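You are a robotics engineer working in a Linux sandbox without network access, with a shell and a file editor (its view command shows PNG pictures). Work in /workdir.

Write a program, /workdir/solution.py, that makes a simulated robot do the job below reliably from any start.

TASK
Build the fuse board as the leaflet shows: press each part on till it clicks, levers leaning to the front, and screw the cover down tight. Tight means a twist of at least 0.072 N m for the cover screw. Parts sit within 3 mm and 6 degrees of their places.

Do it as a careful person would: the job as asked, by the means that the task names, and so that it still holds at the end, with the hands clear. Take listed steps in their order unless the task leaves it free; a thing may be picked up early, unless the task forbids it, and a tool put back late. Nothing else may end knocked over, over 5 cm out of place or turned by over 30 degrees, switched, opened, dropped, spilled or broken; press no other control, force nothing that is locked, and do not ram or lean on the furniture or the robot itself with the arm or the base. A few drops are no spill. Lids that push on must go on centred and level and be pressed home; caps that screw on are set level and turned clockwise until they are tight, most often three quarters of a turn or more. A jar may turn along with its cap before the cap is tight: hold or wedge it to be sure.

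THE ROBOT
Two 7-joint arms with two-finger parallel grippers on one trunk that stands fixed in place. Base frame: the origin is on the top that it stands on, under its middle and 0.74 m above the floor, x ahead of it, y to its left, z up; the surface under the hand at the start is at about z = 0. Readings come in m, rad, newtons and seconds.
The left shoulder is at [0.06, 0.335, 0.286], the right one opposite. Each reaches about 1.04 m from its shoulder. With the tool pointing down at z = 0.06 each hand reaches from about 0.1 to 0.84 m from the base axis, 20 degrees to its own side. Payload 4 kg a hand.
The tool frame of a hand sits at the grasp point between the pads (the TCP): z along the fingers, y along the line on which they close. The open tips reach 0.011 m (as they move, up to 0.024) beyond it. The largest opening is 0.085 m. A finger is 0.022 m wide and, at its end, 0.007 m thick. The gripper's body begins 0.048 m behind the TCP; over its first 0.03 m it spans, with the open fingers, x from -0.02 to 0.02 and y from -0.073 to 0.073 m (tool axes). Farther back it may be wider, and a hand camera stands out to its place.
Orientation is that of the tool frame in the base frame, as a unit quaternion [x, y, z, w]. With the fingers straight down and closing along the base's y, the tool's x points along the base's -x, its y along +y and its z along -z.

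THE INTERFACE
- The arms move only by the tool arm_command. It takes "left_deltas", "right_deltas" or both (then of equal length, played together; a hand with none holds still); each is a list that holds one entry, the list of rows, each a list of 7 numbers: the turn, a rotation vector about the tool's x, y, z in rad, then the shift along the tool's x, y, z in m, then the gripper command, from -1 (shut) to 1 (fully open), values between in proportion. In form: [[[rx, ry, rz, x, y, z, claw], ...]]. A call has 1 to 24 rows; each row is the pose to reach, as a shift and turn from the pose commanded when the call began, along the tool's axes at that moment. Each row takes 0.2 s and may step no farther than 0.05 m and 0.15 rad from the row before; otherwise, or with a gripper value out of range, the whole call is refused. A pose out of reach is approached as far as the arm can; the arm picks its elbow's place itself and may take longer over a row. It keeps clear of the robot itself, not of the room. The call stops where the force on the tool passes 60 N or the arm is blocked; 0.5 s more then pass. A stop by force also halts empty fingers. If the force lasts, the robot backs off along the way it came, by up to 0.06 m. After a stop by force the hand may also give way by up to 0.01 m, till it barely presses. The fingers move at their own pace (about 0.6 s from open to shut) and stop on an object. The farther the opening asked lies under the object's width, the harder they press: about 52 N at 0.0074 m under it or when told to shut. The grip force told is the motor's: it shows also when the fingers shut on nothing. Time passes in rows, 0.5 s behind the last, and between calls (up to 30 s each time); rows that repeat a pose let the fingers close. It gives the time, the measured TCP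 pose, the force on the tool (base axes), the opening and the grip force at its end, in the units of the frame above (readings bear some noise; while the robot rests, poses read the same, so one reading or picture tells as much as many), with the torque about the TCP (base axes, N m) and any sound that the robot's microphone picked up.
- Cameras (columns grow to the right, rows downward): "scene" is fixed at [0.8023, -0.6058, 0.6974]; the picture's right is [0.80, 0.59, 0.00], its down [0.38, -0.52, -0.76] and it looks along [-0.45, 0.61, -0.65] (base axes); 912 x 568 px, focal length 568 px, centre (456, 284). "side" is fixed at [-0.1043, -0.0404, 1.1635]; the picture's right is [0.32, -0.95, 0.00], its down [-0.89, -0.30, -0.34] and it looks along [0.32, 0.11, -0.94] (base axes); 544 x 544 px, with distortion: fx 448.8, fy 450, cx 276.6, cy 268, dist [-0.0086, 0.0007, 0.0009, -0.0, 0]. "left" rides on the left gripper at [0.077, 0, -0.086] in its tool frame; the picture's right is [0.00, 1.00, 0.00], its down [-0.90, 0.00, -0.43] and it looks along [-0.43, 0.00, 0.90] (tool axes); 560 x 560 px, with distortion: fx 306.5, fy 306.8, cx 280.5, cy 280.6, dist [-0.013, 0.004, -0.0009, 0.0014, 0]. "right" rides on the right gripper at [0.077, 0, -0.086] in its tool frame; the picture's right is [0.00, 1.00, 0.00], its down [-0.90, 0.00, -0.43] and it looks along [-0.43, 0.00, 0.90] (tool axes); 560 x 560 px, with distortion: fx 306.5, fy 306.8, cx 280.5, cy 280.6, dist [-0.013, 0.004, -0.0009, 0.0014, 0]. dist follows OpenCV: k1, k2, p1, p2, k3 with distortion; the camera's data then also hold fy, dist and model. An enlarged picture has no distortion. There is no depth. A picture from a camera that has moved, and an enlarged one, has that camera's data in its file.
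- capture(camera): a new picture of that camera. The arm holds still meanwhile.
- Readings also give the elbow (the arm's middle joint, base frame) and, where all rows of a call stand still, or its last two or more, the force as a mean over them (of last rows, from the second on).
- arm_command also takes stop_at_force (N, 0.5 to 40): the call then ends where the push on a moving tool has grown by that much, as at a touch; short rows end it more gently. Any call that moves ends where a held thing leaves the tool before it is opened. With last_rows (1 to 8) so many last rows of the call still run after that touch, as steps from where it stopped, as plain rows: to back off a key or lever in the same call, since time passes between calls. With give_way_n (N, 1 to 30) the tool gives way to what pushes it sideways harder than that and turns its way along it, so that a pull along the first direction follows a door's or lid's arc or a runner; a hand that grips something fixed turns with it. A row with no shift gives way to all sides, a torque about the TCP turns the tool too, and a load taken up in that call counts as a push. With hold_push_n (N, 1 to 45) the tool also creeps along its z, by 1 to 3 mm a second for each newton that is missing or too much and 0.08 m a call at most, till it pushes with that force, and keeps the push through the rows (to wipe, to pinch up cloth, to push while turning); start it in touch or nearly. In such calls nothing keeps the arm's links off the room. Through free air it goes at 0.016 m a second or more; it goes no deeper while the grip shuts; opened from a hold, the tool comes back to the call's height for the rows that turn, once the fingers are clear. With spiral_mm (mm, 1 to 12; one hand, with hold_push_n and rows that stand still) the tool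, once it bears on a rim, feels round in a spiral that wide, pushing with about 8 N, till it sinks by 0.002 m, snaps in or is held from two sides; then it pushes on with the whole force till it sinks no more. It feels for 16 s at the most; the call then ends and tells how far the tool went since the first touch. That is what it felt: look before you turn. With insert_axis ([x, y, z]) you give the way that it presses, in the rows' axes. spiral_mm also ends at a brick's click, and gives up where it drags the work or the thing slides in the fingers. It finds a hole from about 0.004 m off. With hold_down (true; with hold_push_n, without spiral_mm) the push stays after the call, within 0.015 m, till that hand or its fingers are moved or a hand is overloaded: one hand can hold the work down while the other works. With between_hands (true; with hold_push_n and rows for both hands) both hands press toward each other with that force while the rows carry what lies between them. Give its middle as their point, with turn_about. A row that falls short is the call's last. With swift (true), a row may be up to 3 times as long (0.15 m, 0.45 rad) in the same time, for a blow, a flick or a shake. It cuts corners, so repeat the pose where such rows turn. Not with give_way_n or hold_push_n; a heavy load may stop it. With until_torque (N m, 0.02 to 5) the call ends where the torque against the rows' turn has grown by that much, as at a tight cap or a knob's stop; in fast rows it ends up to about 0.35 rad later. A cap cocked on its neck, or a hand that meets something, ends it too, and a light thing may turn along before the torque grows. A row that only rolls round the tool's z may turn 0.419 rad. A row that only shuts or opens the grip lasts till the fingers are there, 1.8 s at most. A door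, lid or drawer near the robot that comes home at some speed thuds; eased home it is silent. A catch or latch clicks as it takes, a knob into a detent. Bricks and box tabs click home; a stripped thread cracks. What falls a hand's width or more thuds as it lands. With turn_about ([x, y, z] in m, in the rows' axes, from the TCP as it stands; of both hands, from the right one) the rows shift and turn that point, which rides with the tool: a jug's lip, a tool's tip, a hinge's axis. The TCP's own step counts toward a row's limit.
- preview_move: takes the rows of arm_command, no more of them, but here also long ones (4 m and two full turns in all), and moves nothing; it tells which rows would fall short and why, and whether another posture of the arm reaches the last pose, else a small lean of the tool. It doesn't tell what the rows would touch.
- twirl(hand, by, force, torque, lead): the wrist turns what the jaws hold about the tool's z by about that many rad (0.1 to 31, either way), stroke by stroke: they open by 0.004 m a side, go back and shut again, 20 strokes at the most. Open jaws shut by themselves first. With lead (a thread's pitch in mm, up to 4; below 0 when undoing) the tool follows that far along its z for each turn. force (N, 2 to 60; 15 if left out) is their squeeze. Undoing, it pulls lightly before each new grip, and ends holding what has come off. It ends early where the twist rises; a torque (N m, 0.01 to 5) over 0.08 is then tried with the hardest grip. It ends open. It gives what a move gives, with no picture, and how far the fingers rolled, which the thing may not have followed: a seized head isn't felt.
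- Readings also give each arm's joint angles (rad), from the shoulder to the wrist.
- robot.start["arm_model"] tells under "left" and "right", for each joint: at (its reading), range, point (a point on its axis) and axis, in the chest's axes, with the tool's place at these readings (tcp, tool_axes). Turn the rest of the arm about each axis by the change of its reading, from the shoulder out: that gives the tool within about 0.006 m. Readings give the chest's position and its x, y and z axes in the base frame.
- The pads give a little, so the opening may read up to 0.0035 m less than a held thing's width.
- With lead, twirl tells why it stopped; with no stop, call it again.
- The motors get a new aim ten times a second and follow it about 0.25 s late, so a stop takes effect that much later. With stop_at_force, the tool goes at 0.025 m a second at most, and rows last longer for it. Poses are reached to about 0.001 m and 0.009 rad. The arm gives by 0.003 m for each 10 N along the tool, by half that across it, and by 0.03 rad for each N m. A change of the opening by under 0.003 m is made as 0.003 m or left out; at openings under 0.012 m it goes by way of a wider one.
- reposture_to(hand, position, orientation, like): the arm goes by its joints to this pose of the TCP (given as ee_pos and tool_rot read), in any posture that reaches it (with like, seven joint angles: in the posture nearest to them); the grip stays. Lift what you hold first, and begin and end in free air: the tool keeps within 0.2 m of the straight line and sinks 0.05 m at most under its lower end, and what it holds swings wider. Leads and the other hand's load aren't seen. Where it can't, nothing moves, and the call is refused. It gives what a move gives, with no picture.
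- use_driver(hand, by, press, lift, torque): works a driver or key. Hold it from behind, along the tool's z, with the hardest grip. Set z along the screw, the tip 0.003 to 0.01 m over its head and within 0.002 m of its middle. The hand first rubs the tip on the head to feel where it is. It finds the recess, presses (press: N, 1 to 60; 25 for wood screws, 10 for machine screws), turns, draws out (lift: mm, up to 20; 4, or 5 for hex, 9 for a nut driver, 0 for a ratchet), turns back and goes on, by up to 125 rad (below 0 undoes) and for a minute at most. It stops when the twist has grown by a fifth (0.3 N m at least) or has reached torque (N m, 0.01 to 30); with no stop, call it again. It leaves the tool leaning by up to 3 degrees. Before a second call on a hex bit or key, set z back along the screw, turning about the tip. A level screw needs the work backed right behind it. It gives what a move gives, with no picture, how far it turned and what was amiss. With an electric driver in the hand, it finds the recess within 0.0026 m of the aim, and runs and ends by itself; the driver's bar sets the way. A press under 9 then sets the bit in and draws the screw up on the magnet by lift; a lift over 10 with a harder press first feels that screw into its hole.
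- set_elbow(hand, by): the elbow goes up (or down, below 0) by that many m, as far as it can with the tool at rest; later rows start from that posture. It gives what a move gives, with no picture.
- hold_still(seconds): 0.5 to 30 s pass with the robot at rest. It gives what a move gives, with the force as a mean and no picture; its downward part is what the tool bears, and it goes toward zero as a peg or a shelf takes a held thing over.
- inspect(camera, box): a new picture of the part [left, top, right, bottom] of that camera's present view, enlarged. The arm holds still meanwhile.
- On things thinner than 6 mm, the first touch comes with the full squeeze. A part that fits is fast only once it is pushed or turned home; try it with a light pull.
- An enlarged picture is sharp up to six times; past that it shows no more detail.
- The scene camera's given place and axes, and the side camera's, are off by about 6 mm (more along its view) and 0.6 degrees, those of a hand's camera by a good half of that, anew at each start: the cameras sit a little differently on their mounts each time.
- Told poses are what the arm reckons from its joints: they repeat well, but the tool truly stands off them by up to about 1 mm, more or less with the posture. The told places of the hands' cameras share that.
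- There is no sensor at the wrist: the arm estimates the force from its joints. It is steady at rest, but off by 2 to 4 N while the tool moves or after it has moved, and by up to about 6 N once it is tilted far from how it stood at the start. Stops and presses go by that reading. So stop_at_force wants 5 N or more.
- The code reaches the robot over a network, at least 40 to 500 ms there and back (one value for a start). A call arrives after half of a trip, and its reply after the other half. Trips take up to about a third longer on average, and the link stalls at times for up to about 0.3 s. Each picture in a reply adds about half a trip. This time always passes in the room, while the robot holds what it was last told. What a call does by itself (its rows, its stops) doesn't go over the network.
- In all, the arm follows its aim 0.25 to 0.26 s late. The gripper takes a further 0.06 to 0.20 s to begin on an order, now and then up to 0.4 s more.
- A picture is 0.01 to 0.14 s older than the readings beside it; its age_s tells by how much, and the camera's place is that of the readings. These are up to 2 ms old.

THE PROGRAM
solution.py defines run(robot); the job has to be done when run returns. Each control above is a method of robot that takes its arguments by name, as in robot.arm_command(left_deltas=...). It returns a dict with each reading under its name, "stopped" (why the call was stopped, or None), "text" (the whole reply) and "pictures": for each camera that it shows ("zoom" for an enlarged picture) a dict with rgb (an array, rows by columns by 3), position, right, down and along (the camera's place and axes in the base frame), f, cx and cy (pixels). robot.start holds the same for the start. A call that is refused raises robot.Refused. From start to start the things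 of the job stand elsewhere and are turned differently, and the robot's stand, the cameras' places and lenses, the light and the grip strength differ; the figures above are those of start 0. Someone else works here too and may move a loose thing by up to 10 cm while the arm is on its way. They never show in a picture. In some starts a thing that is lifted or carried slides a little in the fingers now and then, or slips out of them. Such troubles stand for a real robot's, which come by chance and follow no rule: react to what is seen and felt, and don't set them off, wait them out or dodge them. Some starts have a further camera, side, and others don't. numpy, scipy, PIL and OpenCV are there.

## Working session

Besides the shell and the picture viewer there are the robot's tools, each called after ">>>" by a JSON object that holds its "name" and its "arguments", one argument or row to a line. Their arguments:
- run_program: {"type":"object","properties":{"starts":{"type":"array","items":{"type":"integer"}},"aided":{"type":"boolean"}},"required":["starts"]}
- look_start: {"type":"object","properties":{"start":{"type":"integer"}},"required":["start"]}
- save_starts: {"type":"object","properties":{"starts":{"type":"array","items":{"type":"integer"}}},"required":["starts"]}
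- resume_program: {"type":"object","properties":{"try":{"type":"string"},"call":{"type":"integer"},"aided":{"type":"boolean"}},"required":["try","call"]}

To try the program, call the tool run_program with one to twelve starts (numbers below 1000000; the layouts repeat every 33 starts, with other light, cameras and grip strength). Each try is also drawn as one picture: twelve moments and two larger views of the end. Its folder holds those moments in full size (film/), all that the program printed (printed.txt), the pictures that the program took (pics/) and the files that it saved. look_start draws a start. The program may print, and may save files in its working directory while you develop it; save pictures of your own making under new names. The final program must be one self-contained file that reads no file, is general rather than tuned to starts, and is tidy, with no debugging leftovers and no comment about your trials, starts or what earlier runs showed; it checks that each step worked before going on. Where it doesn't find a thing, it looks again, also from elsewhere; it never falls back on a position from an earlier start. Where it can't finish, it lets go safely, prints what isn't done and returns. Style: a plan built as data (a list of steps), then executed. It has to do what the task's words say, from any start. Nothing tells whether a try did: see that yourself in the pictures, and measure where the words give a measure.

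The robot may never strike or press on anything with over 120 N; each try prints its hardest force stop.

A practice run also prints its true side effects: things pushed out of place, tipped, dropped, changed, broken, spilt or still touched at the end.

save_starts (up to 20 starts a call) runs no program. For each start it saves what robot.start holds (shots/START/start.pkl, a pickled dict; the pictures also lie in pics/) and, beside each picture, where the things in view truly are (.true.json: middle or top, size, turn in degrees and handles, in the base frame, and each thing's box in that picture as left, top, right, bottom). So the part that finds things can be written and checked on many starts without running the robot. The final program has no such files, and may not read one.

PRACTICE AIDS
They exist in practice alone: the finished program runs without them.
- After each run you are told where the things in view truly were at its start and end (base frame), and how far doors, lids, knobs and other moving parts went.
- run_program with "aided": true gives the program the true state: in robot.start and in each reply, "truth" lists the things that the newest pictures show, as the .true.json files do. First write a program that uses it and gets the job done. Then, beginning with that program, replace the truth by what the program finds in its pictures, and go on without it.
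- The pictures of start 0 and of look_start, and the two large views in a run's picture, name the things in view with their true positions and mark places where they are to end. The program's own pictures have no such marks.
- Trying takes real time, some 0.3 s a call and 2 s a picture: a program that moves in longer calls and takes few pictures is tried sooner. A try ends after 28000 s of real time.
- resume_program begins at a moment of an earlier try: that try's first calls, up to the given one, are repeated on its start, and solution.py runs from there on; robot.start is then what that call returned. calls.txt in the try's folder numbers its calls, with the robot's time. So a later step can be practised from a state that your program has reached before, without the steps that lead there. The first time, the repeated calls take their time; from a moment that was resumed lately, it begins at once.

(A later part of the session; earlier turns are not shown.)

```bash
cd /workdir && cat src/k_fitter.py src/z_plan.py; cat tools/devrun.py
```

```text
# ---------------------------------------------------------------- the steps of the job

HARDEST_PUSH = 52                   # newtons
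TWIST = 0.3                         # N m to which the screws are done up: well over the noise of the reading
DRIVER_PUSH = 12                    # newtons
STROKE, STROKES = 270 * DEG, 14     # of the screwdriver
UNWIND = 3 * DEG                    # by which it is turned back to free its tip
RECESS = 3 * MM                     # how deep that goes into a head
COVER_TOP = 77                      # mm over the bench
SEATED = 3.5 * MM                   # how far above its place the cover may be felt or seen to sit
HEAD = np.array([0, 0, 20 * MM])    # the top of a screw
SCREW_DEPTH = 13                    # mm by which a screw sinks into its hole before it is turned


class Landing:
    """Guides a thing to its berth under the eyes of both hands, measuring it against a fixed anchor."""

    def __init__(self, hands, thing, berth, anchor, span=0.11):
        self.hands, self.scout, self.thing, self.berth, self.anchor, self.span = hands, hands.scout, thing, berth, anchor, span
        self.arm, self.target = hands.bring(thing, berth)
        foot = thing.shape.skin[thing.shape.skin[:, 2] < 0.051]
        self.marks = foot[::len(foot) // 40]
        self.helper = hands.pilot.watch(self.arm, self.target, apply(self.target, self.marks))
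        self.tool, self.top, self.resting = self.target @ self.arm.grip.pose, self.arm.pose[2, 3], self.arm.force

    @property
    def height(self):
        """Of the thing above its place."""
        return self.arm.pose[2, 3] - self.tool[2, 3]

    def leave(self):
        self.arm.rise(max(self.top - self.arm.pose[2, 3], 0))

    def back_out(self, reason):
        self.leave()
        raise Snag(f"the {self.thing.name} {reason}")

    def views(self, *arms):
        here, there = (apply(T, self.marks.mean(0)) for T in (self.thing.pose, self.target))
        return [self.scout.look(arm, (here + there) / 2, self.span + np.linalg.norm(here - there) / 2) for arm in arms if arm]

    def locate(self):
        """Finds where the held thing is, and so where the tool has to go. Gives the thing's pose."""
        if not self.arm.grips(self.arm.grip):
            self.back_out("is no longer held as it was")
        whole, _ = self.hands.see_load(self.arm)
        own = self.views(self.arm) if self.anchor.small else [whole]
        seen = self.scout.gauge(self.arm, own + self.views(self.helper), self.anchor)
        self.tool = self.target @ inv(seen.pose) @ self.arm.pose
        return seen.pose

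    def descend(self):
        """Takes the thing along its way, and holds it exactly at the last point of that."""
        arm, way = self.arm, self.berth.way
        self.locate()
        if not self.hands.planner.docking(arm, self.thing, arm.grip, replace(self.berth, poses=[self.target])):
            self.back_out("has slid in the fingers")
        arm.go(pose(way[0]) @ self.tool)
        arm.trim(pose(way[0]) @ self.tool)
        arm.heard = ""
        for offset in way[1:]:
            if arm.feel(pose(offset) @ self.tool, TOUCH):
                self.back_out(f"met something {self.height / MM:.0f} mm above its place")
        self.align()

    def align(self):
        arm, offset = self.arm, pose(self.berth.way[-1])
        for _ in range(3):
            errors = np.abs(apply(self.locate(), self.marks) - apply(offset @ self.target, self.marks)).max(0)
            if errors.max() > 9 * MM:
                self.back_out("has slid in the fingers")
            if np.all(errors < (0.6 * MM, 0.6 * MM, 2 * MM)):
                break
            arm.play([offset @ self.tool])
            arm.trim(offset @ self.tool)
        self.resting = arm.force

    def touch(self, force=7):
        """Goes straight down till it touches, or is a little under the place."""
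        self.arm.feel(raised(self.arm.pose, -self.height - 5 * MM), force, 1.5 * MM)

    def press(self):
        """Pushes straight down, ever harder, till there is a click. Tells whether there was one."""
        arm = self.arm
        self.touch()
        arm.trim(raised(self.tool, self.height))
        for push in range(15, 2 * HARDEST_PUSH, 7):
            if "snap" in arm.heard or arm.force[2] - self.resting[2] > HARDEST_PUSH:
                break
            arm.bear(min(push, HARDEST_PUSH + 6), self.resting, self.tool[:3, 3])
        arm.ease(self.resting)
        return "snap" in arm.heard

    def release(self):
        self.arm.ease(self.resting)
        self.hands.let_go(self.arm, self.arm.grip.width + SLACK, self.target)
        self.thing.loose, self.thing.seen = False, None

    def check_seat(self):
        thing, views = self.thing, self.views(self.arm, self.helper)
        seen = best_fit(thing.shape, thing.pose, views, pose(thing.middle), PLACE_SPREAD, steps(z=(0, 4, 8)), ())
        if (apply(seen.pose, self.marks) - apply(self.target, self.marks))[:, 2].max() > SEATED:
            thing.pose = seen.pose
            raise Snag(f"the {thing.name} doesn't sit in its place")


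class Winder:
    """Turns a screw with the driver that a hand holds to its head."""

    def __init__(self, arm, screw, top):
        self.arm, self.screw, self.top = arm, screw, top
        self.start, self.twists, self.seats = arm.load.pose, [], []

    @property
    def tip(self):
        return self.arm.load.pose[:3, 3]

    @property
    def head(self):
        return apply(self.screw.pose, HEAD)

    @property
    def twist(self):
        """On the tool, over what has been usual."""
        return self.arm.torque[2] - np.median(self.twists)

    def push(self, rows):
        self.arm.step([np.eye(4)] * rows, hold_push_n=DRIVER_PUSH)

    def tight(self):
        """Whether two readings show enough of a twist."""
        if self.twist < TWIST:
            return False
        self.push(2)
        return self.twist > 0.8 * TWIST

    def stroke(self):
        """Presses the tip into the head and turns. Tells how far, and whether the screw is then tight."""
        arm, track = self.arm, []
        self.push(7)
        for angle in np.arange(9) * STROKE / 9:
            track.append((angle, self.tip))
            self.twists.append(arm.torque[2])
            stopped = arm.roll(STROKE / 9, hold_push_n=DRIVER_PUSH)
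            if stopped or not arm.grips(arm.grip) or np.linalg.norm(self.tip[:2] - self.start[:2, 3]) > 4.5 * MM:
                raise Snag(f"the screwdriver has slid off the {self.screw.name}")
            self.screw.pose = raised(self.screw.pose, np.clip(self.tip[2] + RECESS, self.top + 2 * MM, self.head[2]) - self.head[2])
            if tight := self.tight():
                break
        deepest = min(tip[2] for _, tip in self.seats + track)
        self.seats += [(turned, tip) for turned, tip in track if tip[2] < deepest + 1.2 * MM]
        return angle + STROKE / 9, tight

    def recess(self):
        """Where the tip has to be as a stroke begins. Held a little off its axis, it seems to go round a small circle in the recess."""
        terms = np.array([(1, np.exp(-1j * angle)) for angle, _ in self.seats] + [(0, 0.7)])
        place = np.linalg.lstsq(terms, np.array([complex(*tip[:2]) for _, tip in self.seats] + [0]), rcond=None)[0].sum()
        return np.array([place.real, place.imag, self.head[2] - RECESS])

    def swing_back(self, angle):
        """Draws the tip out, turns back, and holds it over the recess again."""
        arm, place = self.arm, self.recess() + 2 * RECESS * self.start[:3, 2]
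        arm.step([pose(height * MM * self.start[:3, 2] @ arm.pose[:3, :3]) for height in (6, 12)])
        if self.tip[2] < place[2] - MM:
            arm.rise(place[2] - self.tip[2])
        for _ in range(2):
            arm.roll(-angle / 2)
        arm.play([pose(place, self.start[:3, :3]) @ arm.grip.pose])
        for _ in range(3):
            if np.linalg.norm((place - self.tip)[:2]) > 0.35 * MM:
                arm.play([pose(place - self.tip) @ arm.pose])

    def wind(self):
        """Turns till the screw is tight, and gives the twist. While its head stands high, it has to be so at two strokes."""
        was_tight = False
        for _ in range(STROKES):
            (angle, tight), twist = self.stroke(), self.twist
            self.arm.roll(-UNWIND)
            if tight and (was_tight or self.head[2] < self.top + 6.5 * MM):
                return twist
            self.swing_back(angle - UNWIND)
            was_tight = tight
        raise Snag(f"the {self.screw.name} doesn't get tight")


class Fitter:
    def __init__(self, robot, things):
        self.things = {thing.name: thing for thing in things}
        self.arms, self.box = [Arm(robot, "left"), Arm(robot, "right")], self.things["box"]
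        self.planner = Planner(self.arms, self.box, things, [(shape, np.eye(4)) for shape in mast_shapes()])
        self.pilot = Pilot(self.planner)
        self.scout = Scout(self.planner, self.pilot)
        self.hands = Hands(self.planner, self.pilot, self.scout)

    def berth(self, place, way, twins=(UPRIGHT,), lean=17 * DEG, frame=None):
        """A berth from a place and a way in, given in mm in the frame of the box or in another one."""
        frame = self.box.pose if frame is None else frame
        return Berth([frame @ pose(np.multiply(place, MM)) @ twin for twin in twins], np.multiply(way, MM) @ self.box.pose[:3, :3].T, lean)

    def survey(self):
        self.scout.survey()

    def press_on(self, name, place, way, twins=(UPRIGHT,)):
        landing = Landing(self.hands, self.things[name], self.berth(place, way, twins), self.box)
        landing.descend()
        if not landing.press():
            landing.locate()
            if not landing.press():
                landing.leave()
                self.hands.check_load(landing.arm)
                self.hands.put_aside(landing.arm)
                raise Snag(f"the {name} didn't click")
        landing.release()

    def put_on_cover(self, name, place, way):
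        landing = Landing(self.hands, self.things[name], self.berth(place, way, lean=35 * DEG), self.box, span=0.19)
        landing.descend()
        landing.touch(TOUCH)
        if landing.height > SEATED:
            landing.back_out(f"met something {landing.height / MM:.0f} mm above its place")
        landing.release()
        landing.check_seat()

    def set_screw(self, name, hole, way):
        screw, hole = self.things[name], self.box.pose @ pose(np.multiply(hole, MM))
        berth = self.berth((0, 0, 4 - SCREW_DEPTH), way, ROUND, 47 * DEG, hole)
        arm, target = self.hands.bring(screw, berth)
        error, support = self.scout.centre(arm, disc_shape(3.4), hole)
        tool = (error if support > 0.6 else UPRIGHT) @ target @ arm.grip.pose
        arm.go(pose(berth.way[-1]) @ tool)
        arm.seek(8, 6)
        if arm.pose[2, 3] > tool[2, 3] + 2.5 * MM or not arm.grips(arm.grip):
            arm.rise(berth.way[0][2])
            raise Snag(f"the {name} doesn't go into its hole")
        self.hands.let_go(arm, arm.grip.width + SLACK, hole @ shift(z=-SCREW_DEPTH * MM))
        if not self.scout.stands(screw, screw.pose, arm):
            raise Snag(f"the {name} isn't seen in its hole")
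        screw.loose, screw.seen = False, None

    def over_head(self, screw, driver, way):
        """The most upright berth in which the driver can turn a screw; if possible, in the hand that has it."""
        head, holder = apply(screw.pose, HEAD), self.hands.holder(driver)
        leaning = [[pose(head) @ turn(unit(np.cross(Z, arm.chain.shoulder - head)) * lean * DEG) @ spun
                    for arm in self.arms[:2 if lean else 1] for spun in ROUND] for lean in (0, 3, 6, 9, 11.5)]
        berths = [Berth(poses, np.multiply(way, MM), 17 * DEG, STROKE + 0.2, spares) for poses, spares in itertools.pairwise(leaning)]
        kept = (berth for berth in berths if holder and self.planner.docking(holder, driver, holder.grip, berth))
        for berth in itertools.chain(kept, (berth for berth in berths if self.planner.finishers(driver, berth))):
            return berth
        raise Stuck(f"the {screw.name} is out of the screwdriver's reach")

    def tighten(self, name, way):
        screw, driver = self.things[name], self.things["screwdriver"]
        landing = Landing(self.hands, driver, self.over_head(screw, driver, way), screw, span=0.04)
        landing.descend()
        self.pilot.park(self.planner.other(landing.arm))
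        landing.touch(5)
        try:
            twist = Winder(landing.arm, screw, COVER_TOP * MM).wind()
        finally:
            landing.leave()
        print(f"  tight at {twist:.2f} N m")

    def put_back(self, name):
        tool = self.things[name]
        places = tool.home @ np.array([shift(y=aside * MM) for aside in (0, -8, 8, -16, 16)])
        place = places[np.argmax(tool.shape.clearance(places, self.planner.bodies(tool), 0.07))]
        self.hands.set_down(*self.hands.bring(tool, Berth([place], np.array([HOVER * Z]), 66 * DEG)))

    def withdraw(self):
        for arm in self.arms:
            self.pilot.park(arm)

    def give_up(self):
        """Sets down what the hands hold and takes them away, as far as that can be done."""
        for action in (self.hands.put_aside, self.hands.lay_down, lambda arm: self.hands.sink(arm, raised(arm.pose, -arm.pose[2, 3]))):
            for arm in self.arms:
                with suppress(Snag, Stuck):
                    if arm.load:
                        action(arm)
        for arm in self.arms:
            with suppress(Snag):
                self.pilot.park(arm)


# ---------------------------------------------------------------- the plan

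MODULES = {"isolator": "red", "surge module": "orange", "earth leakage trip": "black", "purple breaker": "purple",
           "blue breaker": "blue", "grey breaker": "grey", "yellow breaker": "yellow", "green breaker": "green", "blank": "dark"}
SCREWS = {"left screw": -SCREW_X, "right screw": SCREW_X}
INTO_TRAY = [(0, 0, 60), (0, 0, 10)]
ONTO_RAIL = [(-5, 0, 92), (-5, 0, 30), (-0.2, 0, 25), (0, 0, 11)]
TRIES = 10


def make_things():
    holder = Thing("screw holder", holder_shape((-HOLDER_X, HOLDER_X)), [UPRIGHT], bulk=holder_shape(), loose=False, part=False)
    return [Thing("box", box_shape(), [UPRIGHT], loose=False),
            holder, screw("left screw", holder, -HOLDER_X), screw("right screw", holder, HOLDER_X),
            Thing("leaflet", leaflet_shape(), [shift(y=-95 * MM)], bulk=leaflet_bulk(), loose=False, part=False),
            *itertools.starmap(module, MODULES.items()), bar("green bar", "green"), bar("blue bar", "blue"), busbar(), cover(), driver()]


def make_plan():
    """The steps in the leaflet's order: a label, what to do, and with what. Places are in mm in the frame of the box."""
    plan = [("find everything", Fitter.survey, {})]
    plan += [(f"press on the {name}", Fitter.press_on, dict(name=name, place=(x, TRAY_Y, 30.5), way=INTO_TRAY, twins=[UPRIGHT, HALF_TURN]))
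             for name, x in (("green bar", -TRAY_X), ("blue bar", TRAY_X))]
    plan += [(f"press on the {name}", Fitter.press_on, dict(name=name, place=(SLOTS[colour][0], RAIL_Y, 9), way=ONTO_RAIL))
             for name, colour in MODULES.items()]
    plan += [("press on the busbar", Fitter.press_on, dict(name="busbar", place=(-27, -52, 51.5), way=[(0, 0, 50), (0, 0, 12)])),
             ("put on the cover", Fitter.put_on_cover, dict(name="cover", place=(0, 0, 40), way=[(0, 0, 62), (0, 0, 38)]))]
    plan += [(f"set the {name} in its hole", Fitter.set_screw, dict(name=name, hole=(x, 0, COVER_TOP), way=[(0, 0, 40), (0, 0, 12)]))
             for name, x in SCREWS.items()]
    plan += [(f"tighten the {name}", Fitter.tighten, dict(name=name, way=[(0, 0, 28), (0, 0, 9)])) for name in SCREWS]
    return plan + [("put the screwdriver back", Fitter.put_back, dict(name="screwdriver")), ("take the hands away", Fitter.withdraw, {})]


def carry_out(fitter, action, arguments):
    """Does one step, taking it up again after each snag."""
    fitter.planner.care = 1.0
    for arm in fitter.arms:
        arm.errand, arm.shunned = None, []
    for attempt in range(TRIES):
        try:
            if attempt:
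                fitter.hands.take_stock()
            return action(fitter, **arguments)
        except Snag as snag:
            print(f"  {snag}")
    raise Stuck("it went wrong too often")


def run(robot):
    fitter, plan = Fitter(robot, make_things()), make_plan()
    for index, (label, action, arguments) in enumerate(plan):
        print(label)
        try:
            carry_out(fitter, action, arguments)
        except Exception as reason:
            fitter.give_up()
            print(f"Stopped: {reason}. Not done: {'; '.join(step[0] for step in plan[index:])}.")
            return
    print("The fuse board is built.")


# ================================================================ development harness
import pickle as _pk, time as _tm, os as _os, sys as _sys, traceback as _tb, builtins as _bi, resource as _rs
_CFG = eval(open('/workdir/tmp/cfg.txt').read())
_LOG = open('trace.txt', 'w'); _ST = dict(calls=0, t=0.0, pic=None, truth={}, fitter=None); _VIEWS = []
np.set_printoptions(precision=1, suppress=True, linewidth=200)
def _t(*a): _bi.print(f"[{_ST['calls']} {_ST['t']:.0f}s]", *a, file=_LOG, flush=True)
def print(*a):
    _t('##', *a)
    if _CFG.get('echo'): _bi.print(*a)
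class _Spy:
    def __init__(s, r): s.r, s.Refused, s.start = r, r.Refused, r.start
    def __getattr__(s, n):
        def f(**k):
            _ST['calls'] += 1
            o = getattr(s.r, n)(**k); _ST['t'] = o.get('time_s', _ST['t'])
            for t in o.get('truth') or []: _ST['truth'][t['name']] = t
            side = k.get('hand') or k.get('camera') or ('left' if 'left_deltas' in k else 'right')
            if side not in ('left', 'right'): return o
            _ST.setdefault('tz', []).append(o.get(side + '_wrist_torque', [0] * 3)[2])
            rows = k.get(side + '_deltas', [[]])[0]
            extra = [l for l in o['text'].split('\n') if not l.startswith(('left_', 'right_', 'chest', 'time_s', 'left j', 'right j'))]
            if n not in ('capture', 'inspect'):
                _t(' ', side[0], n.replace('arm_command', 'mv'), len(rows), {a: b for a, b in k.items() if a not in ('left_deltas', 'right_deltas', 'hand', 'position', 'orientation', 'like')} or '',
                   np.array(o[side + '_ee_pos']) * 1000, 'F', np.array(o[side + '_ft_force']), 'op %.1f' % (o[side + '_opening'] * 1000), 'g', o[side + '_gripper_force'], *(['Tz %.2f' % o[side + '_wrist_torque'][2]] if 'hold_push_n' in k else []),
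                   *(['q', np.array(o[side + '_joint angles'])] if len(rows) > 6 and not k.get('stop_at_force') or not rows else []), *extra)
            return o
        return f
def _wrap(cls, name, after):
    old = getattr(cls, name)
    def new(self, *a, **k):
        t = _tm.process_time(); r = old(self, *a, **k); after(self, r, _tm.process_time() - t, *a, **k); return r
    setattr(cls, name, new)
def _state(f):
    return dict(things={t.name: (t.pose, t.loose, t.seen and (t.seen.grade, next(i for i, x in enumerate(t.templates) if x is t.seen.template), t.seen.shown), t.nest is not None, t.home) for t in f.planner.things},
                arms=[(a.mount.copy(), a.load and a.load.name, a.grip and vars(a.grip), a.claw, a.pose, a.q, a.opening) for a in f.arms], bench=f.planner.bench,
                fix=[(s.vertices, T) for s, T in f.planner.fixtures[2:]], calls=_ST['calls'], extra={k: v for k, v in vars(f).items() if isinstance(v, (dict, set)) and k != 'things'})
def _restore(f, S):
    for t in f.planner.things:
        t.pose, t.loose, s, nest, t.home = S['things'][t.name]; t.nest = t.nest if nest else None
        t.seen = s and Sighting(s[0], t.pose, t.templates[s[1]], s[2])
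    for a, (m, load, grip, claw, *_) in zip(f.arms, S['arms']):
        a.mount[:] = m; a.claw = claw; a.load = load and f.things[load]; a.grip = grip and Grip(**grip)
    f.planner.bench = S['bench']; f.planner.fixtures += [(Shape([('', v)]), T) for v, T in S['fix']]; _ST['calls'] = S['calls']; vars(f).update(S.get('extra', {}))
def _looked(self, v, dt, arm, *a, **k):
    _t('  look', arm.side, len(_VIEWS)); _VIEWS.append(0)
    pic = dict(v.picture, rgb=cv2.imencode('.png', v.picture['rgb'])[1])
    _pk.dump(dict(pic=pic, side=arm.side, state=_state(_ST['fitter']), truth=dict(_ST['truth'])), open('views/%03d.pkl' % (len(_VIEWS) - 1), 'wb'))
def _found(self, r, dt, things, *a, **k): _t('  find %.1fs' % dt, *[f"{t.name}:{t.seen.grade:.2f}@{t.middle * 1000}" if t in r else t.name + ':NONE' for t in things])
def _sensed(self, r, dt, arm, *a, **k):
    near = min(arm.load.grips, key=lambda g: np.dot(gap(g.pose, arm.grip.pose), (1, .03))); D = inv(near.pose @ shift(z=.02)) @ arm.grip.pose @ shift(z=.02)
    _t('  in hand %.1fs' % dt, arm.load.name, 'support %.2f' % r, D[:3, 3] * 1000, rotvec(D) / DEG)
_wrap(Scout, 'look', _looked); _wrap(Scout, 'find', _found); _wrap(Scout, 'sense_load', _sensed)
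_wrap(Scout, 'anchor', lambda s, r, dt, v, t: _ST.setdefault('anch', []).append('None' if r is None else str((apply(r, t.middle) - t.middle) @ t.pose[:3, :3] * 1000)))
_oldinit = Landing.__init__
def _init(self, *a, **k): _ST['L'] = self; _oldinit(self, *a, **k); _t('  helper', self.helper and (self.helper.side, (self.helper.pose[:3, 2] @ self.target[:3, :3]).round(1)))
Landing.__init__ = _init
def _gauged(s, r, dt, holder, views, anchor):
    thing = holder.load
    T = _ST['L'].target if 'L' in _ST else thing.pose; B = s.box.pose[:3, :3]; tr = _ST['truth'].get(_TN.get(thing.name, thing.name))
    _t('  gauge' if holder else '## seat', '%.2f' % r.support, (r.pose - T)[:3, 3] @ B * 1000, rotvec(r.pose @ inv(T)) @ B / DEG, 'anch', *_ST.pop('anch', []),
       *(['true', (tr['centre'] - apply(T, thing.shape.middle)) @ B * 1000] if tr else []))
_TN = {'green bar': 'green terminal bar', 'blue bar': 'blue terminal bar', 'isolator': 'main isolator', 'blank': 'blank module', 'cover': 'fuse board cover', 'screwdriver': 'green screwdriver'}
_wrap(Scout, 'gauge', _gauged)
def _seated(s, r, dt):
    B = s.scout.box.pose[:3, :3]; tr = _ST['truth'].get('fuse board cover')
    _t('## seat', (s.thing.pose - s.target)[:3, 3] @ B * 1000, rotvec(s.thing.pose @ inv(s.target)) @ B / DEG, *(['true', (tr['centre'] - apply(s.target, s.thing.shape.middle)) @ B * 1000] if tr else []))
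_wrap(Landing, 'check_seat', _seated)
_wrap(Landing, 'touch', lambda s, r, dt, *a: _t('## touched' if s.thing.name == 'cover' else '  touched', '%.1f' % (s.height * 1000)))
_wrap(Scout, 'sight', lambda s, r, dt, t, v, sp, *a: sp[2] == 0 and _t('  sight', t.name, '%.2f' % r.support))
_wrap(Scout, 'centre', lambda s, r, dt, *a: _t('  centre', r[0][:3, 3] * 1000, '%.2f' % r[1]))
_wrap(Winder, 'stroke', lambda s, r, dt, *a: _t('  stroke %.0f' % (r[0] / DEG), r[1], 'seats', len(s.seats), 'tip', (s.tip - s.head) * 1000, 'head', round((s.head[2] - s.top) * 1000, 1), 'recess', (s.recess() - s.head)[:2] * 1000))
_wrap(Winder, 'push', lambda s, r, dt, n: n > 2 and _t('  landed', (s.tip - s.head) * 1000))
_wrap(Winder, 'wind', lambda s, r, dt, *a: _t('## wound', len(s.twists), 'max %.2f' % (max(_ST['tz'][-4:]) - np.median(s.twists))))
_wrap(Scout, 'calibrate', lambda s, r, dt, *a: _t('  cal', s.box.pose[:2, 3] * 1000, *[a.mount * 1000 for a in s.planner.arms]))
_wrap(Planner, 'route', lambda s, r, dt, *a: (r is None or dt > 1.5) and _t('  route %.1fs' % dt, 'NONE' if r is None else len(r)))
_wrap(Hands, 'approach', lambda s, r, dt, *a: _t('  approach %.1fs' % dt, r and (r[0].side, r[1].width, round(r[1].cost, 2), round(math.degrees(math.acos(min(1, -r[0].pose[2, 2])))))))
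_DROP = dict(_CFG.get('drop', {}))
def _drop(arm):
    name = arm.load.name; _DROP[name] -= 1
    if 'screw' in name and 'driver' not in name: arm.load.nest = next(t for t in make_things() if t.name == name).nest and (_ST['fitter'].things['screw holder'], next(t for t in make_things() if t.name == name).nest[1])
    arm.set_claw(arm.opening + 8); arm.set_claw(0)
    raise Snag(f'INJECTED drop of {name}')
_oldcheck = Hands.check_load
def _check(self, arm):
    if _DROP.get(arm.load.name, 0) > 0 and _sys._getframe(1).f_code.co_name == _CFG.get('dropat', 'pick'): _drop(arm)
    return _oldcheck(self, arm)
Hands.check_load = _check
_carry = carry_out
def run(robot):
    _os.makedirs('views', exist_ok=True); t0 = _tm.time(); spy = _Spy(robot); first = 0; start = int(_os.getcwd().split('start')[-1])
    if 'resume' in _CFG:
        d, first = _CFG['resume']; spy.start = {**_pk.load(open(f'/workdir/runs/{d}/start.pkl', 'rb')), **{k: v for k, v in robot.start.items() if k != 'pictures'}}
    _pk.dump(_pk.load(open(f'/workdir/runs/{d}/start.pkl', 'rb')) if first else dict(robot.start), open('start.pkl', 'wb'))
    f = _ST['fitter'] = Fitter(spy, make_things()); plan = make_plan(); snags = 0
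    if first:
        o = _pk.load(open('start.pkl', 'rb'))
        for a in f.arms: a.camera = Arm(type('R', (), dict(start=o)), a.side).camera
        _restore(f, _pk.load(open(f'/workdir/runs/{d}/state{first}.pkl', 'rb')))
    try:
        if 'exp' in _CFG: return experiment(f, robot)
        for i, (label, action, arguments) in enumerate(plan):
            if i < first: continue
            _pk.dump(_state(f), open(f'state{i}.pkl', 'wb'))
            if i not in _CFG.get('steps', range(99)): continue
            if i >= _CFG.get('until', 99): break
            print('STEP', i, label); _carry(f, action, arguments)
        _t('## END')
    except Stuck as e:
        _t('## STUCK', e); _bi.print('STUCK', e)
        if hasattr(f, 'give_up'): f.give_up()
    except Exception: _t('## CRASH', _tb.format_exc()); _bi.print('CRASH')
    _t('## cpu %.0f wall %.0f mem %d' % (_tm.process_time(), _tm.time() - t0, _rs.getrusage(0).ru_maxrss // 1024))
```

```bash
cd /workdir && cat src/g_planner.py
```

```text
# ---------------------------------------------------------------- planning

HOVER = 0.06                        # how far above a grip the hand arrives and leaves
STANDOFF = 0.075                    # the same, along the tool, where two hands meet
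SNUG, ROOMY = 1.0 * MM, 18 * MM
SETBACK = 1.0                       # what it costs to go again where things went wrong
DETOUR = 2.5                        # what it costs to change the grip on the way
SLACK = 7                           # mm by which the fingers open to let go in a tight place
MEETING_ROOM = np.array([[0.28, -0.2, 0.16], [0.5, 0.2, 0.36]])


@dataclass
class Berth:
    """Where a thing is to go."""
    poses: list                     # any of these will do
    way: np.ndarray                 # the offsets from it by which the thing comes, from the top down
    lean: float                     # how far the tool may lean there
    roll: float = 0.0               # how far the thing has to be turned there; one that isn't turned is let go
    spares: list = ()               # poses to fall back on where the thing doesn't sit in the hand quite as planned

    def path(self, at, grip):
        """The tool's poses as it brings the thing to one of the berth's."""
        rolled = [at @ turn(-Z * angle) @ grip.pose for angle in np.arange(0.25, self.roll + 0.25, 0.25)]
        return np.array([*through([pose(offset) @ at @ grip.pose for offset in (*self.way, np.zeros(3))]), *rolled])


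@dataclass
class Meeting:
    pose: np.ndarray                # of the thing, in the air
    grip: Grip                      # of the hand that takes it


def through(corners, step=0.012):
    return np.concatenate([corners[:1], *(line(A, B, step) for A, B in itertools.pairwise(corners))])


def from_above(tool):
    """Whether the fingers point down enough, and shut level enough, to work on the bench."""
    return tool[2, 2] < -0.4 and abs(tool[2, 1]) < 0.4


def resting_grip(thing, grip):
    """Whether a thing in a grip can be set down in one of the ways in which it usually lies."""
    return any(from_above(rest @ grip.pose) for rest in thing.rests)


def descent(tool):
    return through([raised(tool, HOVER), tool])


def advance(tool):
    return through([tool @ shift(z=-STANDOFF), tool])


def sweep(chain, knots):
    """The tool's poses, half a row apart, as the joints go evenly from knot to knot and pause at each."""
    poses, shares = [], np.linspace(0, 1, 60)
    for a, b in itertools.pairwise(knots):
        dense = chain.tool(a + shares[:, None] * (b - a))
        shifts = np.linalg.norm(np.diff(dense[:, :3, 3], axis=0), axis=1) / ROW_SHIFT
        turns = np.linalg.norm(np.diff(dense[:, :3, :3], axis=0), axis=(1, 2)) / math.sqrt(2) / ROW_TURN
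        progress = np.cumsum([0, *np.maximum(shifts, turns) + 1e-9])
        even = np.interp(np.linspace(0, progress[-1], 2 * math.ceil(progress[-1]) + 1)[1:], progress, shares)
        poses += list(chain.tool(a + np.append(even, [1, 1])[:, None] * (b - a)))
    return np.array(poses)


def straight(corners):
    """The same along straight lines."""
    poses = []
    for A, B in itertools.pairwise(corners):
        count = 2 * len(line(A, B, ROW_SHIFT, ROW_TURN))
        poses += [between(A, B, min(1, (i + 1) / count)) for i in range(count + 2)]
    return np.array(poses)


class Planner:
    """Knows what stands where, and finds grips, places and routes that touch nothing."""

    def __init__(self, arms, box, things, fixtures):
        self.arms, self.box, self.things, self.fixtures = arms, box, things, fixtures
        self.floor = 0.0            # the hands stay above it
        self.bench = None           # the sides of an area that is known to be bench
        self.care = 1.0             # the share of the usual distances that is kept; less where nothing else will do
        self.random = np.random.default_rng(0)

    def other(self, arm):
        return self.arms[1 - self.arms.index(arm)]

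    def bodies(self, *without):
        return self.fixtures + [(thing.bulk or thing.shape, thing.pose) for thing in self.things
                                if thing.pose is not None and thing not in without and not (thing.nest and thing.nest[0] in without)]

    def room(self, shape, poses, bodies, limit):
        return np.minimum(shape.clearance(poses, bodies, limit), shape.lowest(poses) - self.floor)

    @staticmethod
    def links_clear(arm, postures, bodies, room):
        """Whether the links keep clear of the bodies, and the hand and wrist of their own arm."""
        foot, (upper, frames), fore, wrist = arm.links(postures)
        gaps = [shape.clearance(at, bodies, room) for shape, at in ((upper, frames), fore, wrist)] + [wrist[0].lowest(wrist[1])]
        for shape, at in (wrist, (gripper_shape(60), arm.chain.tool(postures))):
            gaps += [shape.clearance(at, [foot], room), shape.clearance(np.linalg.inv(frames) @ at, [(upper, np.eye(4))], room)]
        return np.min(gaps) >= room

    def stance(self, arm, path, bodies, easy=False):
        """Postures in which the arm can go along a short path, or None. Easy ones are well away from the joints' ends."""
        postures, costs = (values[0] for values in arm.chain.postures(path[:1]))
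        for k in np.argsort(costs)[:1 if easy else 5]:
            if np.isfinite(costs[k]) and (along := arm.chain.follow(arm.chain.settle(postures[k], path[0]), path)) is not None:
                if arm.chain.room(along).min() > 0.3 * easy and self.links_clear(arm, along[[0, -1]], bodies, 20 * MM * self.care):
                    return along
        return None

    def reaches(self, arm, path, *without, busy=(), easy=False):
        """Whether an arm can go along a short path, with the other one parked or where it is busy."""
        other = self.other(arm)
        busy = busy or other.links(other.parked, PADDING)
        return gripper_shape(60).clearance(path[[0, -1]], busy, ROOMY).min() > 10 * MM * self.care \
            and self.stance(arm, path, self.bodies(*without) + busy, easy) is not None

    @staticmethod
    def ranked(arm, tools, costs):
        """The reachable ones of many tool poses as (cost, index), the easiest first."""
        if not len(tools):
            return []
        costs = costs + arm.chain.postures(tools)[1].min(1) + 2.5 * (1 + tools[:, 2, 2])
        for T, cost in arm.shunned:
            costs[(np.abs(tools - T)[:, :2, 3].max(1) < 0.03) & (np.abs(tools - T)[:, :3, :3].max((1, 2)) < 0.3)] += cost
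        return [(costs[k], k) for k in np.argsort(costs) if np.isfinite(costs[k])]

    # ------------------------------------------------------------ taking and setting down

    def fits(self, arm, thing, at, grip):
        """What it costs, for want of room or of strength, to take or leave a thing at a pose; infinite where it can't be done."""
        tool, bodies = at @ grip.pose, self.bodies(thing)
        wide, shut, path = gripper_shape(grip.ready), gripper_shape(grip.width), descent(tool)
        if min(shut.lowest(tool), wide.lowest(tool), wide.clearance(path, [(thing.shape, at)], 2 * SNUG).min()) < SNUG:
            return math.inf
        room = min(wide.clearance(path, bodies, ROOMY).min(), shut.clearance(tool[None], bodies, ROOMY).min())
        if room < 2.5 * SNUG * self.care or not self.reaches(arm, path, thing):
            return math.inf
        return 0.6 * (1 - room / ROOMY) ** 2 + arm.chain.burden(tool, thing.mass)

    def everyway(self, thing):
        """All (arm, grip, cost) that there are for a thing."""
        return [(arm, grip, grip.cost) for arm in self.arms for grip in thing.grips]

    def holds(self, thing, at, choices):
        """Those of the (arm, grip, cost) that can take a thing at a pose, about the best first."""
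        queue = []
        for arm in self.arms:
            own = [(grip, cost) for who, grip, cost in choices if who is arm and from_above(at @ grip.pose)]
            tools = at @ np.array([grip.pose for grip, _ in own]).reshape(-1, 4, 4)
            queue += [(cost, id(arm), k, False, arm, own[k][0]) for cost, k in self.ranked(arm, tools, [cost for _, cost in own])]
        while queue:
            queue.sort()
            cost, *order, checked, arm, grip = queue.pop(0)
            if checked:
                yield arm, grip, cost
            elif np.isfinite(extra := self.fits(arm, thing, at, grip)):
                queue.append((cost + extra, *order, True, arm, grip))

    def docking(self, arm, thing, grip, berth):
        """The cost of bringing a thing in a grip to its berth, and the pose it then has; None where it can't be done."""
        targets = np.array([T for T in berth.poses if (T @ grip.pose)[2, 2] < -math.cos(berth.lean)]).reshape(-1, 4, 4)
        bodies = self.bodies(thing)
        for cost, k in self.ranked(arm, targets @ grip.pose, 0.0):
            tool, path = targets[k] @ grip.pose, berth.path(targets[k], grip)
            if self.room(gripper_shape(grip.width), path, bodies, SNUG).min() < SNUG:
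                continue
            if not berth.roll and self.room(gripper_shape(grip.width + SLACK), descent(tool), bodies, SNUG).min() < SNUG:
                continue
            if self.reaches(arm, path, thing, easy=berth.roll > 0):
                return cost + 5 * (1 + tool[2, 2]), targets[k]
        return None

    def finishers(self, thing, berth):
        """All (arm, grip, cost) with which a thing can go to its berth."""
        return [(arm, grip, grip.cost + found[0]) for arm in self.arms for grip in thing.grips
                if (found := self.docking(arm, thing, grip, berth))]

    def spots(self, thing, rest):
        """Free poses on the bench, as an array."""
        near = self.bodies(thing) + [arm.links(arm.q)[0] for arm in self.arms]
        places = grid(*(np.arange(low, high, 0.035) for low, high in BENCH.T), [0])
        places = places[(places[:, :2] @ self.bench[:, :2].T + self.bench[:, 2]).max(1) < 0]
        places = places[np.min([shape.distance(apply(inv(T), places + 0.01 * Z)) for shape, T in near], axis=0) > 0.04]
        poses = np.array([pose(place) @ spun @ rest for place in places for spun in ROUND[::2]]).reshape(-1, 4, 4)
        corners = grid(*zip(thing.shape.low, thing.shape.high)) @ poses[:, :2, :3].transpose(0, 2, 1) + poses[:, None, :2, 3]
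        return poses[(corners @ self.bench[:, :2].T + self.bench[:, 2]).max((1, 2)) < 0]

    def stopover(self, arm, thing, grip, takers, reserved=()):
        """A free pose on the bench, outside reserved room, at which an arm can leave a thing for one of the takers; or None."""
        poses, costs, bodies = [], [], [*self.bodies(thing), *reserved]
        for rest in thing.rests:
            able = sorted((t for t in takers if from_above(rest @ t[1].pose)), key=lambda t: t[2] + 2.5 * (rest @ t[1].pose)[2, 2])
            if able and from_above(rest @ grip.pose):
                poses += list(spots := self.spots(thing, rest))
                costs += list(np.min([who.chain.postures(spots @ theirs.pose)[1].min(1) + cost for taker in self.arms
                                      for who, theirs, cost in [t for t in able if t[0] is taker][:2]], axis=0))
        poses = np.array(poses).reshape(-1, 4, 4)
        costs = np.add(costs, 1.5 * np.linalg.norm(poses[:, :2, 3] - thing.pose[:2, 3], axis=1))
        free = (poses[k] for _, k in self.ranked(arm, poses @ grip.pose, costs)
                if thing.shape.clearance(poses[k:k + 1], bodies, 0.025)[0] >= 0.025)
        return next((at for at in itertools.islice(free, 150)
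                     if self.fits(arm, thing, at, grip) < 0.1 and next(self.holds(thing, at, takers), None)), None)

    def clearings(self, arm):
        """Poses of the tool, just above the bench, with room all round for what it holds; first the place that it came from."""
        thing, hand, bodies = arm.load, gripper_shape(FULL_OPENING), self.bodies(arm.load)
        tips = gripper_shape(arm.grip.width)
        places = self.spots(thing, UPRIGHT)
        if thing.seen:
            origin = apply(thing.seen.pose, thing.shape.middle) * (1, 1, 0)
            if np.linalg.norm(thing.middle[:2] - origin[:2]) < 0.03:
                yield raised(arm.pose, 3 * MM - tips.lowest(arm.pose))
            places = np.concatenate([places, pose(origin) @ np.array([turn(Z * yaw_of(thing.seen.pose)) @ spun for spun in ROUND[::6]])])
        tools = raised(places @ turn(X * math.pi), tips.high[2] + 3 * MM)
        ranks = self.ranked(arm, tools, 3 * np.linalg.norm(tools[:, :2, 3] - arm.pose[:2, 3], axis=1))
        for margin, (_, k) in itertools.product((0.04, 0.008), ranks):
            load = tools[k] @ inv(arm.grip.pose)
            load = raised(load, -thing.shape.lowest(load))
            if min(2 * hand.clearance(tools[k:k + 1], bodies, margin)[0], thing.shape.clearance(load[None], bodies, margin)[0]) >= margin:
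                if self.reaches(arm, descent(tools[k]), thing):
                    yield tools[k]

    def passers(self, thing, finishers):
        """All (arm, grip, cost) with which a thing can be set down for one of the finishers; failing those, handed to one."""
        rests = [rest for rest in thing.rests if any(from_above(rest @ grip.pose) for _, grip, _ in finishers)]
        return [hold for hold in self.everyway(thing) if any(from_above(rest @ hold[1].pose) for rest in rests)] \
            or [(arm, grip, cost) for arm, grip, cost in self.everyway(thing)
                if any(who is not arm and self.compatible(grip, theirs, 4 * SNUG) for who, theirs, _ in finishers)]

    @staticmethod
    def compatible(one, two, room):
        """Whether each of two hands can come to its grip on a thing, and leave it, while the other one holds."""
        gaps = (gripper_shape(moving.ready).clearance(advance(moving.pose), [(gripper_shape(still.width), still.pose)], room)
                for moving, still in ((one, two), (two, one)))
        return all(along.min() >= room for along in gaps)

    def meeting(self, giver, thing, grip, takers):
        """How the other arm can take a thing over in the air in one of the takers' grips; or None."""
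        taker, hand = self.other(giver), gripper_shape(grip.ready)
        options = [(theirs, cost) for who, theirs, cost in sorted(takers, key=lambda t: t[2])
                   if who is taker and self.compatible(grip, theirs, 4 * SNUG)][:4]
        if not options:
            return None
        count, bodies = 1500, self.bodies(thing)
        poses = np.tile(np.eye(4), (count, 1, 1))
        poses[:, :3, :3], poses[:, :3, 3] = Rotation.random(count, self.random).as_matrix(), self.random.uniform(*MEETING_ROOM, (count, 3))
        poses = poses @ pose(-thing.shape.middle)
        poses = poses[(poses @ grip.pose)[:, 2, 2] < -0.1]
        costs = giver.chain.postures(poses @ grip.pose)[1].min(1) + 2.5 * (poses @ grip.pose)[:, 2, 2] + 3 * poses[:, 2, 3]
        costs += self.box.shape.beyond(apply(inv(self.box.pose), poses[:, :3, 3] * (1, 1, 0))) < 0.04
        ranks = sorted((cost, k, i) for i, (theirs, own) in enumerate(options)
                       for cost, k in self.ranked(taker, poses @ theirs.pose, costs + own))
        for _, k, i in ranks[:60]:
            theirs = options[i][0]
            leaving, coming = advance(poses[k] @ grip.pose)[::-1], advance(poses[k] @ theirs.pose)
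            if min(self.room(shape, at, bodies, 0.04).min() for shape, at in
                   ((hand, leaving), (gripper_shape(theirs.ready), coming), (thing.shape, poses[k:k + 1]))) < 0.04:
                continue
            if (along := self.stance(giver, leaving, bodies + [(gripper_shape(theirs.width), coming[-1])])) is not None:
                if self.stance(taker, coming, bodies + giver.links(along[0], PADDING) + [(hand, leaving[0])]) is not None:
                    return Meeting(poses[k], theirs)
        return None

    def first_holds(self, thing, finishers):
        """Arms and grips to take a thing with, the best first: those that can finish, or pass it on to one that can."""
        direct = list(itertools.islice(self.holds(thing, thing.pose, finishers), 4))
        every = (self.holds(thing, thing.pose, [(arm, grip, grip.cost + DETOUR) for grip in thing.grips]) for arm in self.arms)
        hopeless = []
        for arm, grip, cost in heapq.merge(*(itertools.islice(holds, 6) for holds in every), key=lambda hold: hold[2]):
            while direct and direct[0][2] < cost + DETOUR / 2:
                yield direct.pop(0)[:2]
            if self.meeting(arm, thing, grip, finishers) or self.stopover(arm, thing, grip, finishers) is not None:
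                yield arm, grip
            else:
                hopeless.append((arm, grip))
        yield from [hold[:2] for hold in direct] + hopeless

    def blockers(self, thing):
        """Loose parts that keep the hands from a thing, alone or with a second one; each with the room that a hand needs there."""
        parts = [other for other in self.things if other.loose and other.part and other is not thing and other.pose is not None]
        near = sorted(parts, key=lambda other: np.linalg.norm(other.middle - thing.middle) - other.shape.radius)[:4]
        for gone in (*itertools.combinations(near, 1), *itertools.permutations(near, 2)):
            without = copy(self)
            without.things = [kept for kept in self.things if kept not in gone]
            for _, grip, _ in itertools.islice(without.holds(thing, thing.pose, self.everyway(thing)), 1):
                yield gone[0], [(gripper_shape(FULL_OPENING), thing.pose @ grip.pose)]

    # ------------------------------------------------------------ routes

    def route(self, arm, goal, then=()):
        """Rows that take the tool to goal in a posture from which it can go on along then; or None."""
        chain, hand = arm.chain, gripper_shape(round(max(arm.opening, arm.claw)))
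        moving = [(hand, np.eye(4))] + ([(arm.load.shape, inv(arm.grip.pose))] if arm.load else [])
        bodies = self.bodies(arm.load) + self.other(arm).bodies(PADDING)
        postures, costs = (values[0] for values in chain.postures(goal[None]))
        order = np.argsort(costs + 0.04 * ((postures - arm.q) ** 2).sum(1))
        ends = (chain.settle(postures[k], goal) for k in order if np.isfinite(costs[k]))
        ends = list(itertools.islice((end for end in ends if chain.follow(end, np.array([goal, *then])) is not None), 3))

        def above(T, level):
            """The pose, if any, straight above T at which all that moves is as high as level."""
            short = level - min(shape.lowest(T @ at) for shape, at in moving)
            return [raised(T, short)] if short > 0.01 else []

        def lifted(q, level, aside=(0, 0)):
            for T in above(chain.tool(q), level):
                along = chain.follow(q, line(chain.tool(q), shift(*aside) @ T, 0.04))
                yield q - 0.3 * np.eye(7)[1] * chain.signs if along is None else along[-1]

        def candidates():
            for level in (0.0, 0.13, 0.2, 0.3, 0.44):
                yield straight([arm.pose, *above(arm.pose, level), *above(goal, level), goal])
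                for end in ends:
                    yield sweep(chain, [arm.q, *lifted(arm.q, level), *lifted(end, level), end])
            for end in ends * 20:
                first, last = (lifted(q, self.random.uniform(0.1, 0.35), self.random.normal(0, 0.06, 2)) for q in (arm.q, end))
                detour = [(arm.q + end + arm.parked) / 3 + self.random.normal(0, 0.4, 7)][:self.random.integers(2)]
                yield sweep(chain, [arm.q, *first, *detour, *last, end])

        def crowding(path):
            """A cost for passing close to things; infinite where it is too close."""
            rooms = np.min([self.room(shape, path @ at, bodies, ROOMY) for shape, at in moving], axis=0)
            wanted = np.minimum(*(min(room, 4 * MM) - 2 * MM + 0.2 * np.linalg.norm((path - T)[:, :3] * (0.05, 0.05, 0.05, 1), axis=(1, 2))
                                  for T, room in ((arm.pose, rooms[0]), (goal, max(rooms[-1], 0)))))
            if np.any(rooms < np.minimum(wanted, wanted / 2).clip(max=6 * MM)):
                return math.inf
            return 3 * (np.minimum(wanted, ROOMY) - rooms).max().clip(0) / ROOMY

        best, least = None, math.inf
        for tried, path in enumerate(candidates()):
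            if least < costs.min() + 0.5 + 0.05 * tried:
                break
            cost = 0.003 * len(path) + crowding(path)
            if cost < least and (along := chain.follow(arm.q, np.array([*path, *then]))) is not None:
                if (cost := cost + chain.strain(along[len(path) - 1])) < least and self.links_clear(arm, along[1::2], bodies, 8 * MM):
                    best, least = path[1::2], cost
        return best
```

```bash
cd /workdir && cat tmp/d35.py; cat tools/replay.py; cat src/c_shapes.py | sed -n 60,108p; ls runs | tail -8; for d in runs/053_*; do echo $d $(ls $d/views | wc -l); done
```

```text
import sys; sys.path.insert(0,'/workdir/tools')
from replay import *
ims=[]
for run in runs('053'):
    L=open(f'runs/{run}/trace.txt').read().split('\n')
    for i,l in enumerate(L):
        if 'INJECTED' in l:
            n=next(int(x.split()[-1]) for x in L[i:] if ' look ' in x)
            f,arm,v,T=at(run,n); H=f.things['screw holder']
            im=draw(v,[],3,(H.middle,200)); cv2.putText(im,f'{run} {n} {l.split()[-2]}',(5,20),0,0.6,(0,0,255),2); ims.append(im)
while len(ims)%5: ims.append(ims[0]*0)
cv2.imwrite('tmp/o.png',np.vstack([np.hstack(ims[i:i+5]) for i in range(0,len(ims),5)]))
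from dev import *
TN={'green bar':'green terminal bar','blue bar':'blue terminal bar','isolator':'main isolator','blank':'blank module','cover':'fuse board cover','screwdriver':'green screwdriver'}
_F={}
def restore(f,S):
    for t in f.planner.things:
        t.pose,t.loose,s,*m=S['things'].get(t.name,(None,t.loose,None))
        if m: t.nest=(f.things['screw holder'],shift(-.022 if 'left' in t.name else .022,0,.006)) if m[0] else None
        t.seen=s and Sighting(s[0],t.pose,t.templates[s[1]],s[2])
    for a,(m,load,grip,claw,P,q,op) in zip(f.arms,S['arms']):
        a.mount[:]=m;a.claw=claw;a.load=load and f.things[load];a.grip=grip and Grip(**grip);a.pose=P;a.q=q;a.opening=op
    f.planner.bench=S['bench'];f.planner.fixtures[2:]=[(Shape([('',v)]),T) for v,T in S['fix']]
def fitter(run):
    if run not in _F:
        st=pickle.load(open(f'/workdir/runs/{run}/start.pkl','rb'))
        _F[run]=Fitter(type('R',(),dict(start=st)),make_things())
    return _F[run]
def state(run,k):
    f=fitter(run);restore(f,pickle.load(open(f'/workdir/runs/{run}/state{k}.pkl','rb')));return f
def at(run,n):
    f=fitter(run);D=pickle.load(open(f'/workdir/runs/{run}/views/{n:03d}.pkl','rb'));restore(f,D['state'])
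    arm=f.arms[D['side']=='right'];pic=dict(D['pic'],rgb=cv2.imdecode(D['pic']['rgb'],1))
    robot=[b for a in f.arms for b in a.bodies()]+[(s,np.eye(4)) for s in mast_shapes()]
    return f,arm,View(pic,arm.pose@arm.camera,arm.mount,robot),D['truth']
def nviews(run): return len(glob.glob(f'/workdir/runs/{run}/views/*.pkl'))
def tru(T,name): 
    t=T.get(TN.get(name,name));return t and np.array(t['centre'])
def runs(p): return sorted((d.split('/')[-1] for d in glob.glob(f'/workdir/runs/{p}*')),key=lambda d:(d.split('_')[0],int(d.split('start')[1])))
    solids = [block("cream", both(54), (-14.7, -5), (0, 19))]
    for x in (np.arange(6) - 2.5) * PITCH:
        solids += [block("copper", both(3.5, x), (-6, 14.5), (7.5, 9)), rod("copper", x, 11, 2.3, (0, 8), 6)]
    return Shape(solids)


def cover_shape():
    solids = [block("", both(99.4), (-74, -40), (35, 37.1)),
              ("yellow", np.array([(x, y, z) for x, y in ((-17.7, 42), (17.7, 42), (0, 73)) for z in (35, 37.1)]) * MM)]
    for k in (-1, 1):
        solids += [block("white", both(144.5), (k * 99.5, RAIL_Y + k * 26), (34, 37)),
                   block("white", (k * 144.5, k * 102.5), both(99.5), (34, 37)),
                   block("white", (k * 144.5, k * 141.5), both(99.5), (0, 37)),
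                   block("white", both(144.5), (k * 99.5, k * 96.5), (0, 37)),
                   block("", both(103.6), (RAIL_Y + k * 24.9, RAIL_Y + k * 27.8), (37, 50)),
                   block("", (k * 103.6, k * 101.3), both(27.8, RAIL_Y), (37, 50)),
                   rod("hole", k * SCREW_X, 0, 3.4, (35, 37.05), 12)]
    return Shape(solids)


def screw_shape():
    return Shape([rod("metal", 0, 0, 2.45, (0, 16), 12), rod("metal", 0, 0, (4.4, 4.4, 3.5), (15.5, 18.2, 20), 16)])


def disc_shape(radius):
    return Shape([rod("", 0, 0, radius, (-0.1, 0), 16)])


def holder_shape(screws=()):
    """The wooden block in which the screws wait, with their heads as marks."""
    return Shape([block("timber", both(40), both(18), (0, 15)), *(rod("steel", x, 0, 4.5, (23, 26), 8) for x in screws)])


def driver_shape():
    """The screwdriver, from its tip up along z."""
    handle = [rod("green", 0, 0, (8.5, 12.9, 12.9), (102, 105.5, 127), 20), rod("dark", 0, 0, (12.9, 16.2, 16.7), (127, 146, 188), 20),
              rod("green", 0, 0, (16.7, 16.1, 13, 7), (188, 197.5, 202.5, 204.5), 20)]
    return Shape([rod("hole", 0, 0, (0.6, 2.9, 2.9), (0, 3, 13.5), 8), rod("metal", 0, 0, 3, (13.5, 103), 12),
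                  *((colour, points * (0.95, 1, 1)) for colour, points in handle)])


def leaflet_shape():
    """The leaning card with its lower edge on the x axis."""
    return Shape([prism("paper", both(210), [(0, 0), (1, 0), (153, 265), (154, 265)])])


def leaflet_bulk():
    """The card together with the stand behind it."""
    return Shape([prism("", both(212), [(-2, 0), (195, 0), (151, 267), (195, 267)])])
052_start313
052_start314
053_start1
053_start10
053_start16
053_start2
053_start3
053_start7
runs/053_start1 308
runs/053_start10 68
runs/053_start16 201
runs/053_start2 105
runs/053_start3 299
runs/053_start7 236
```

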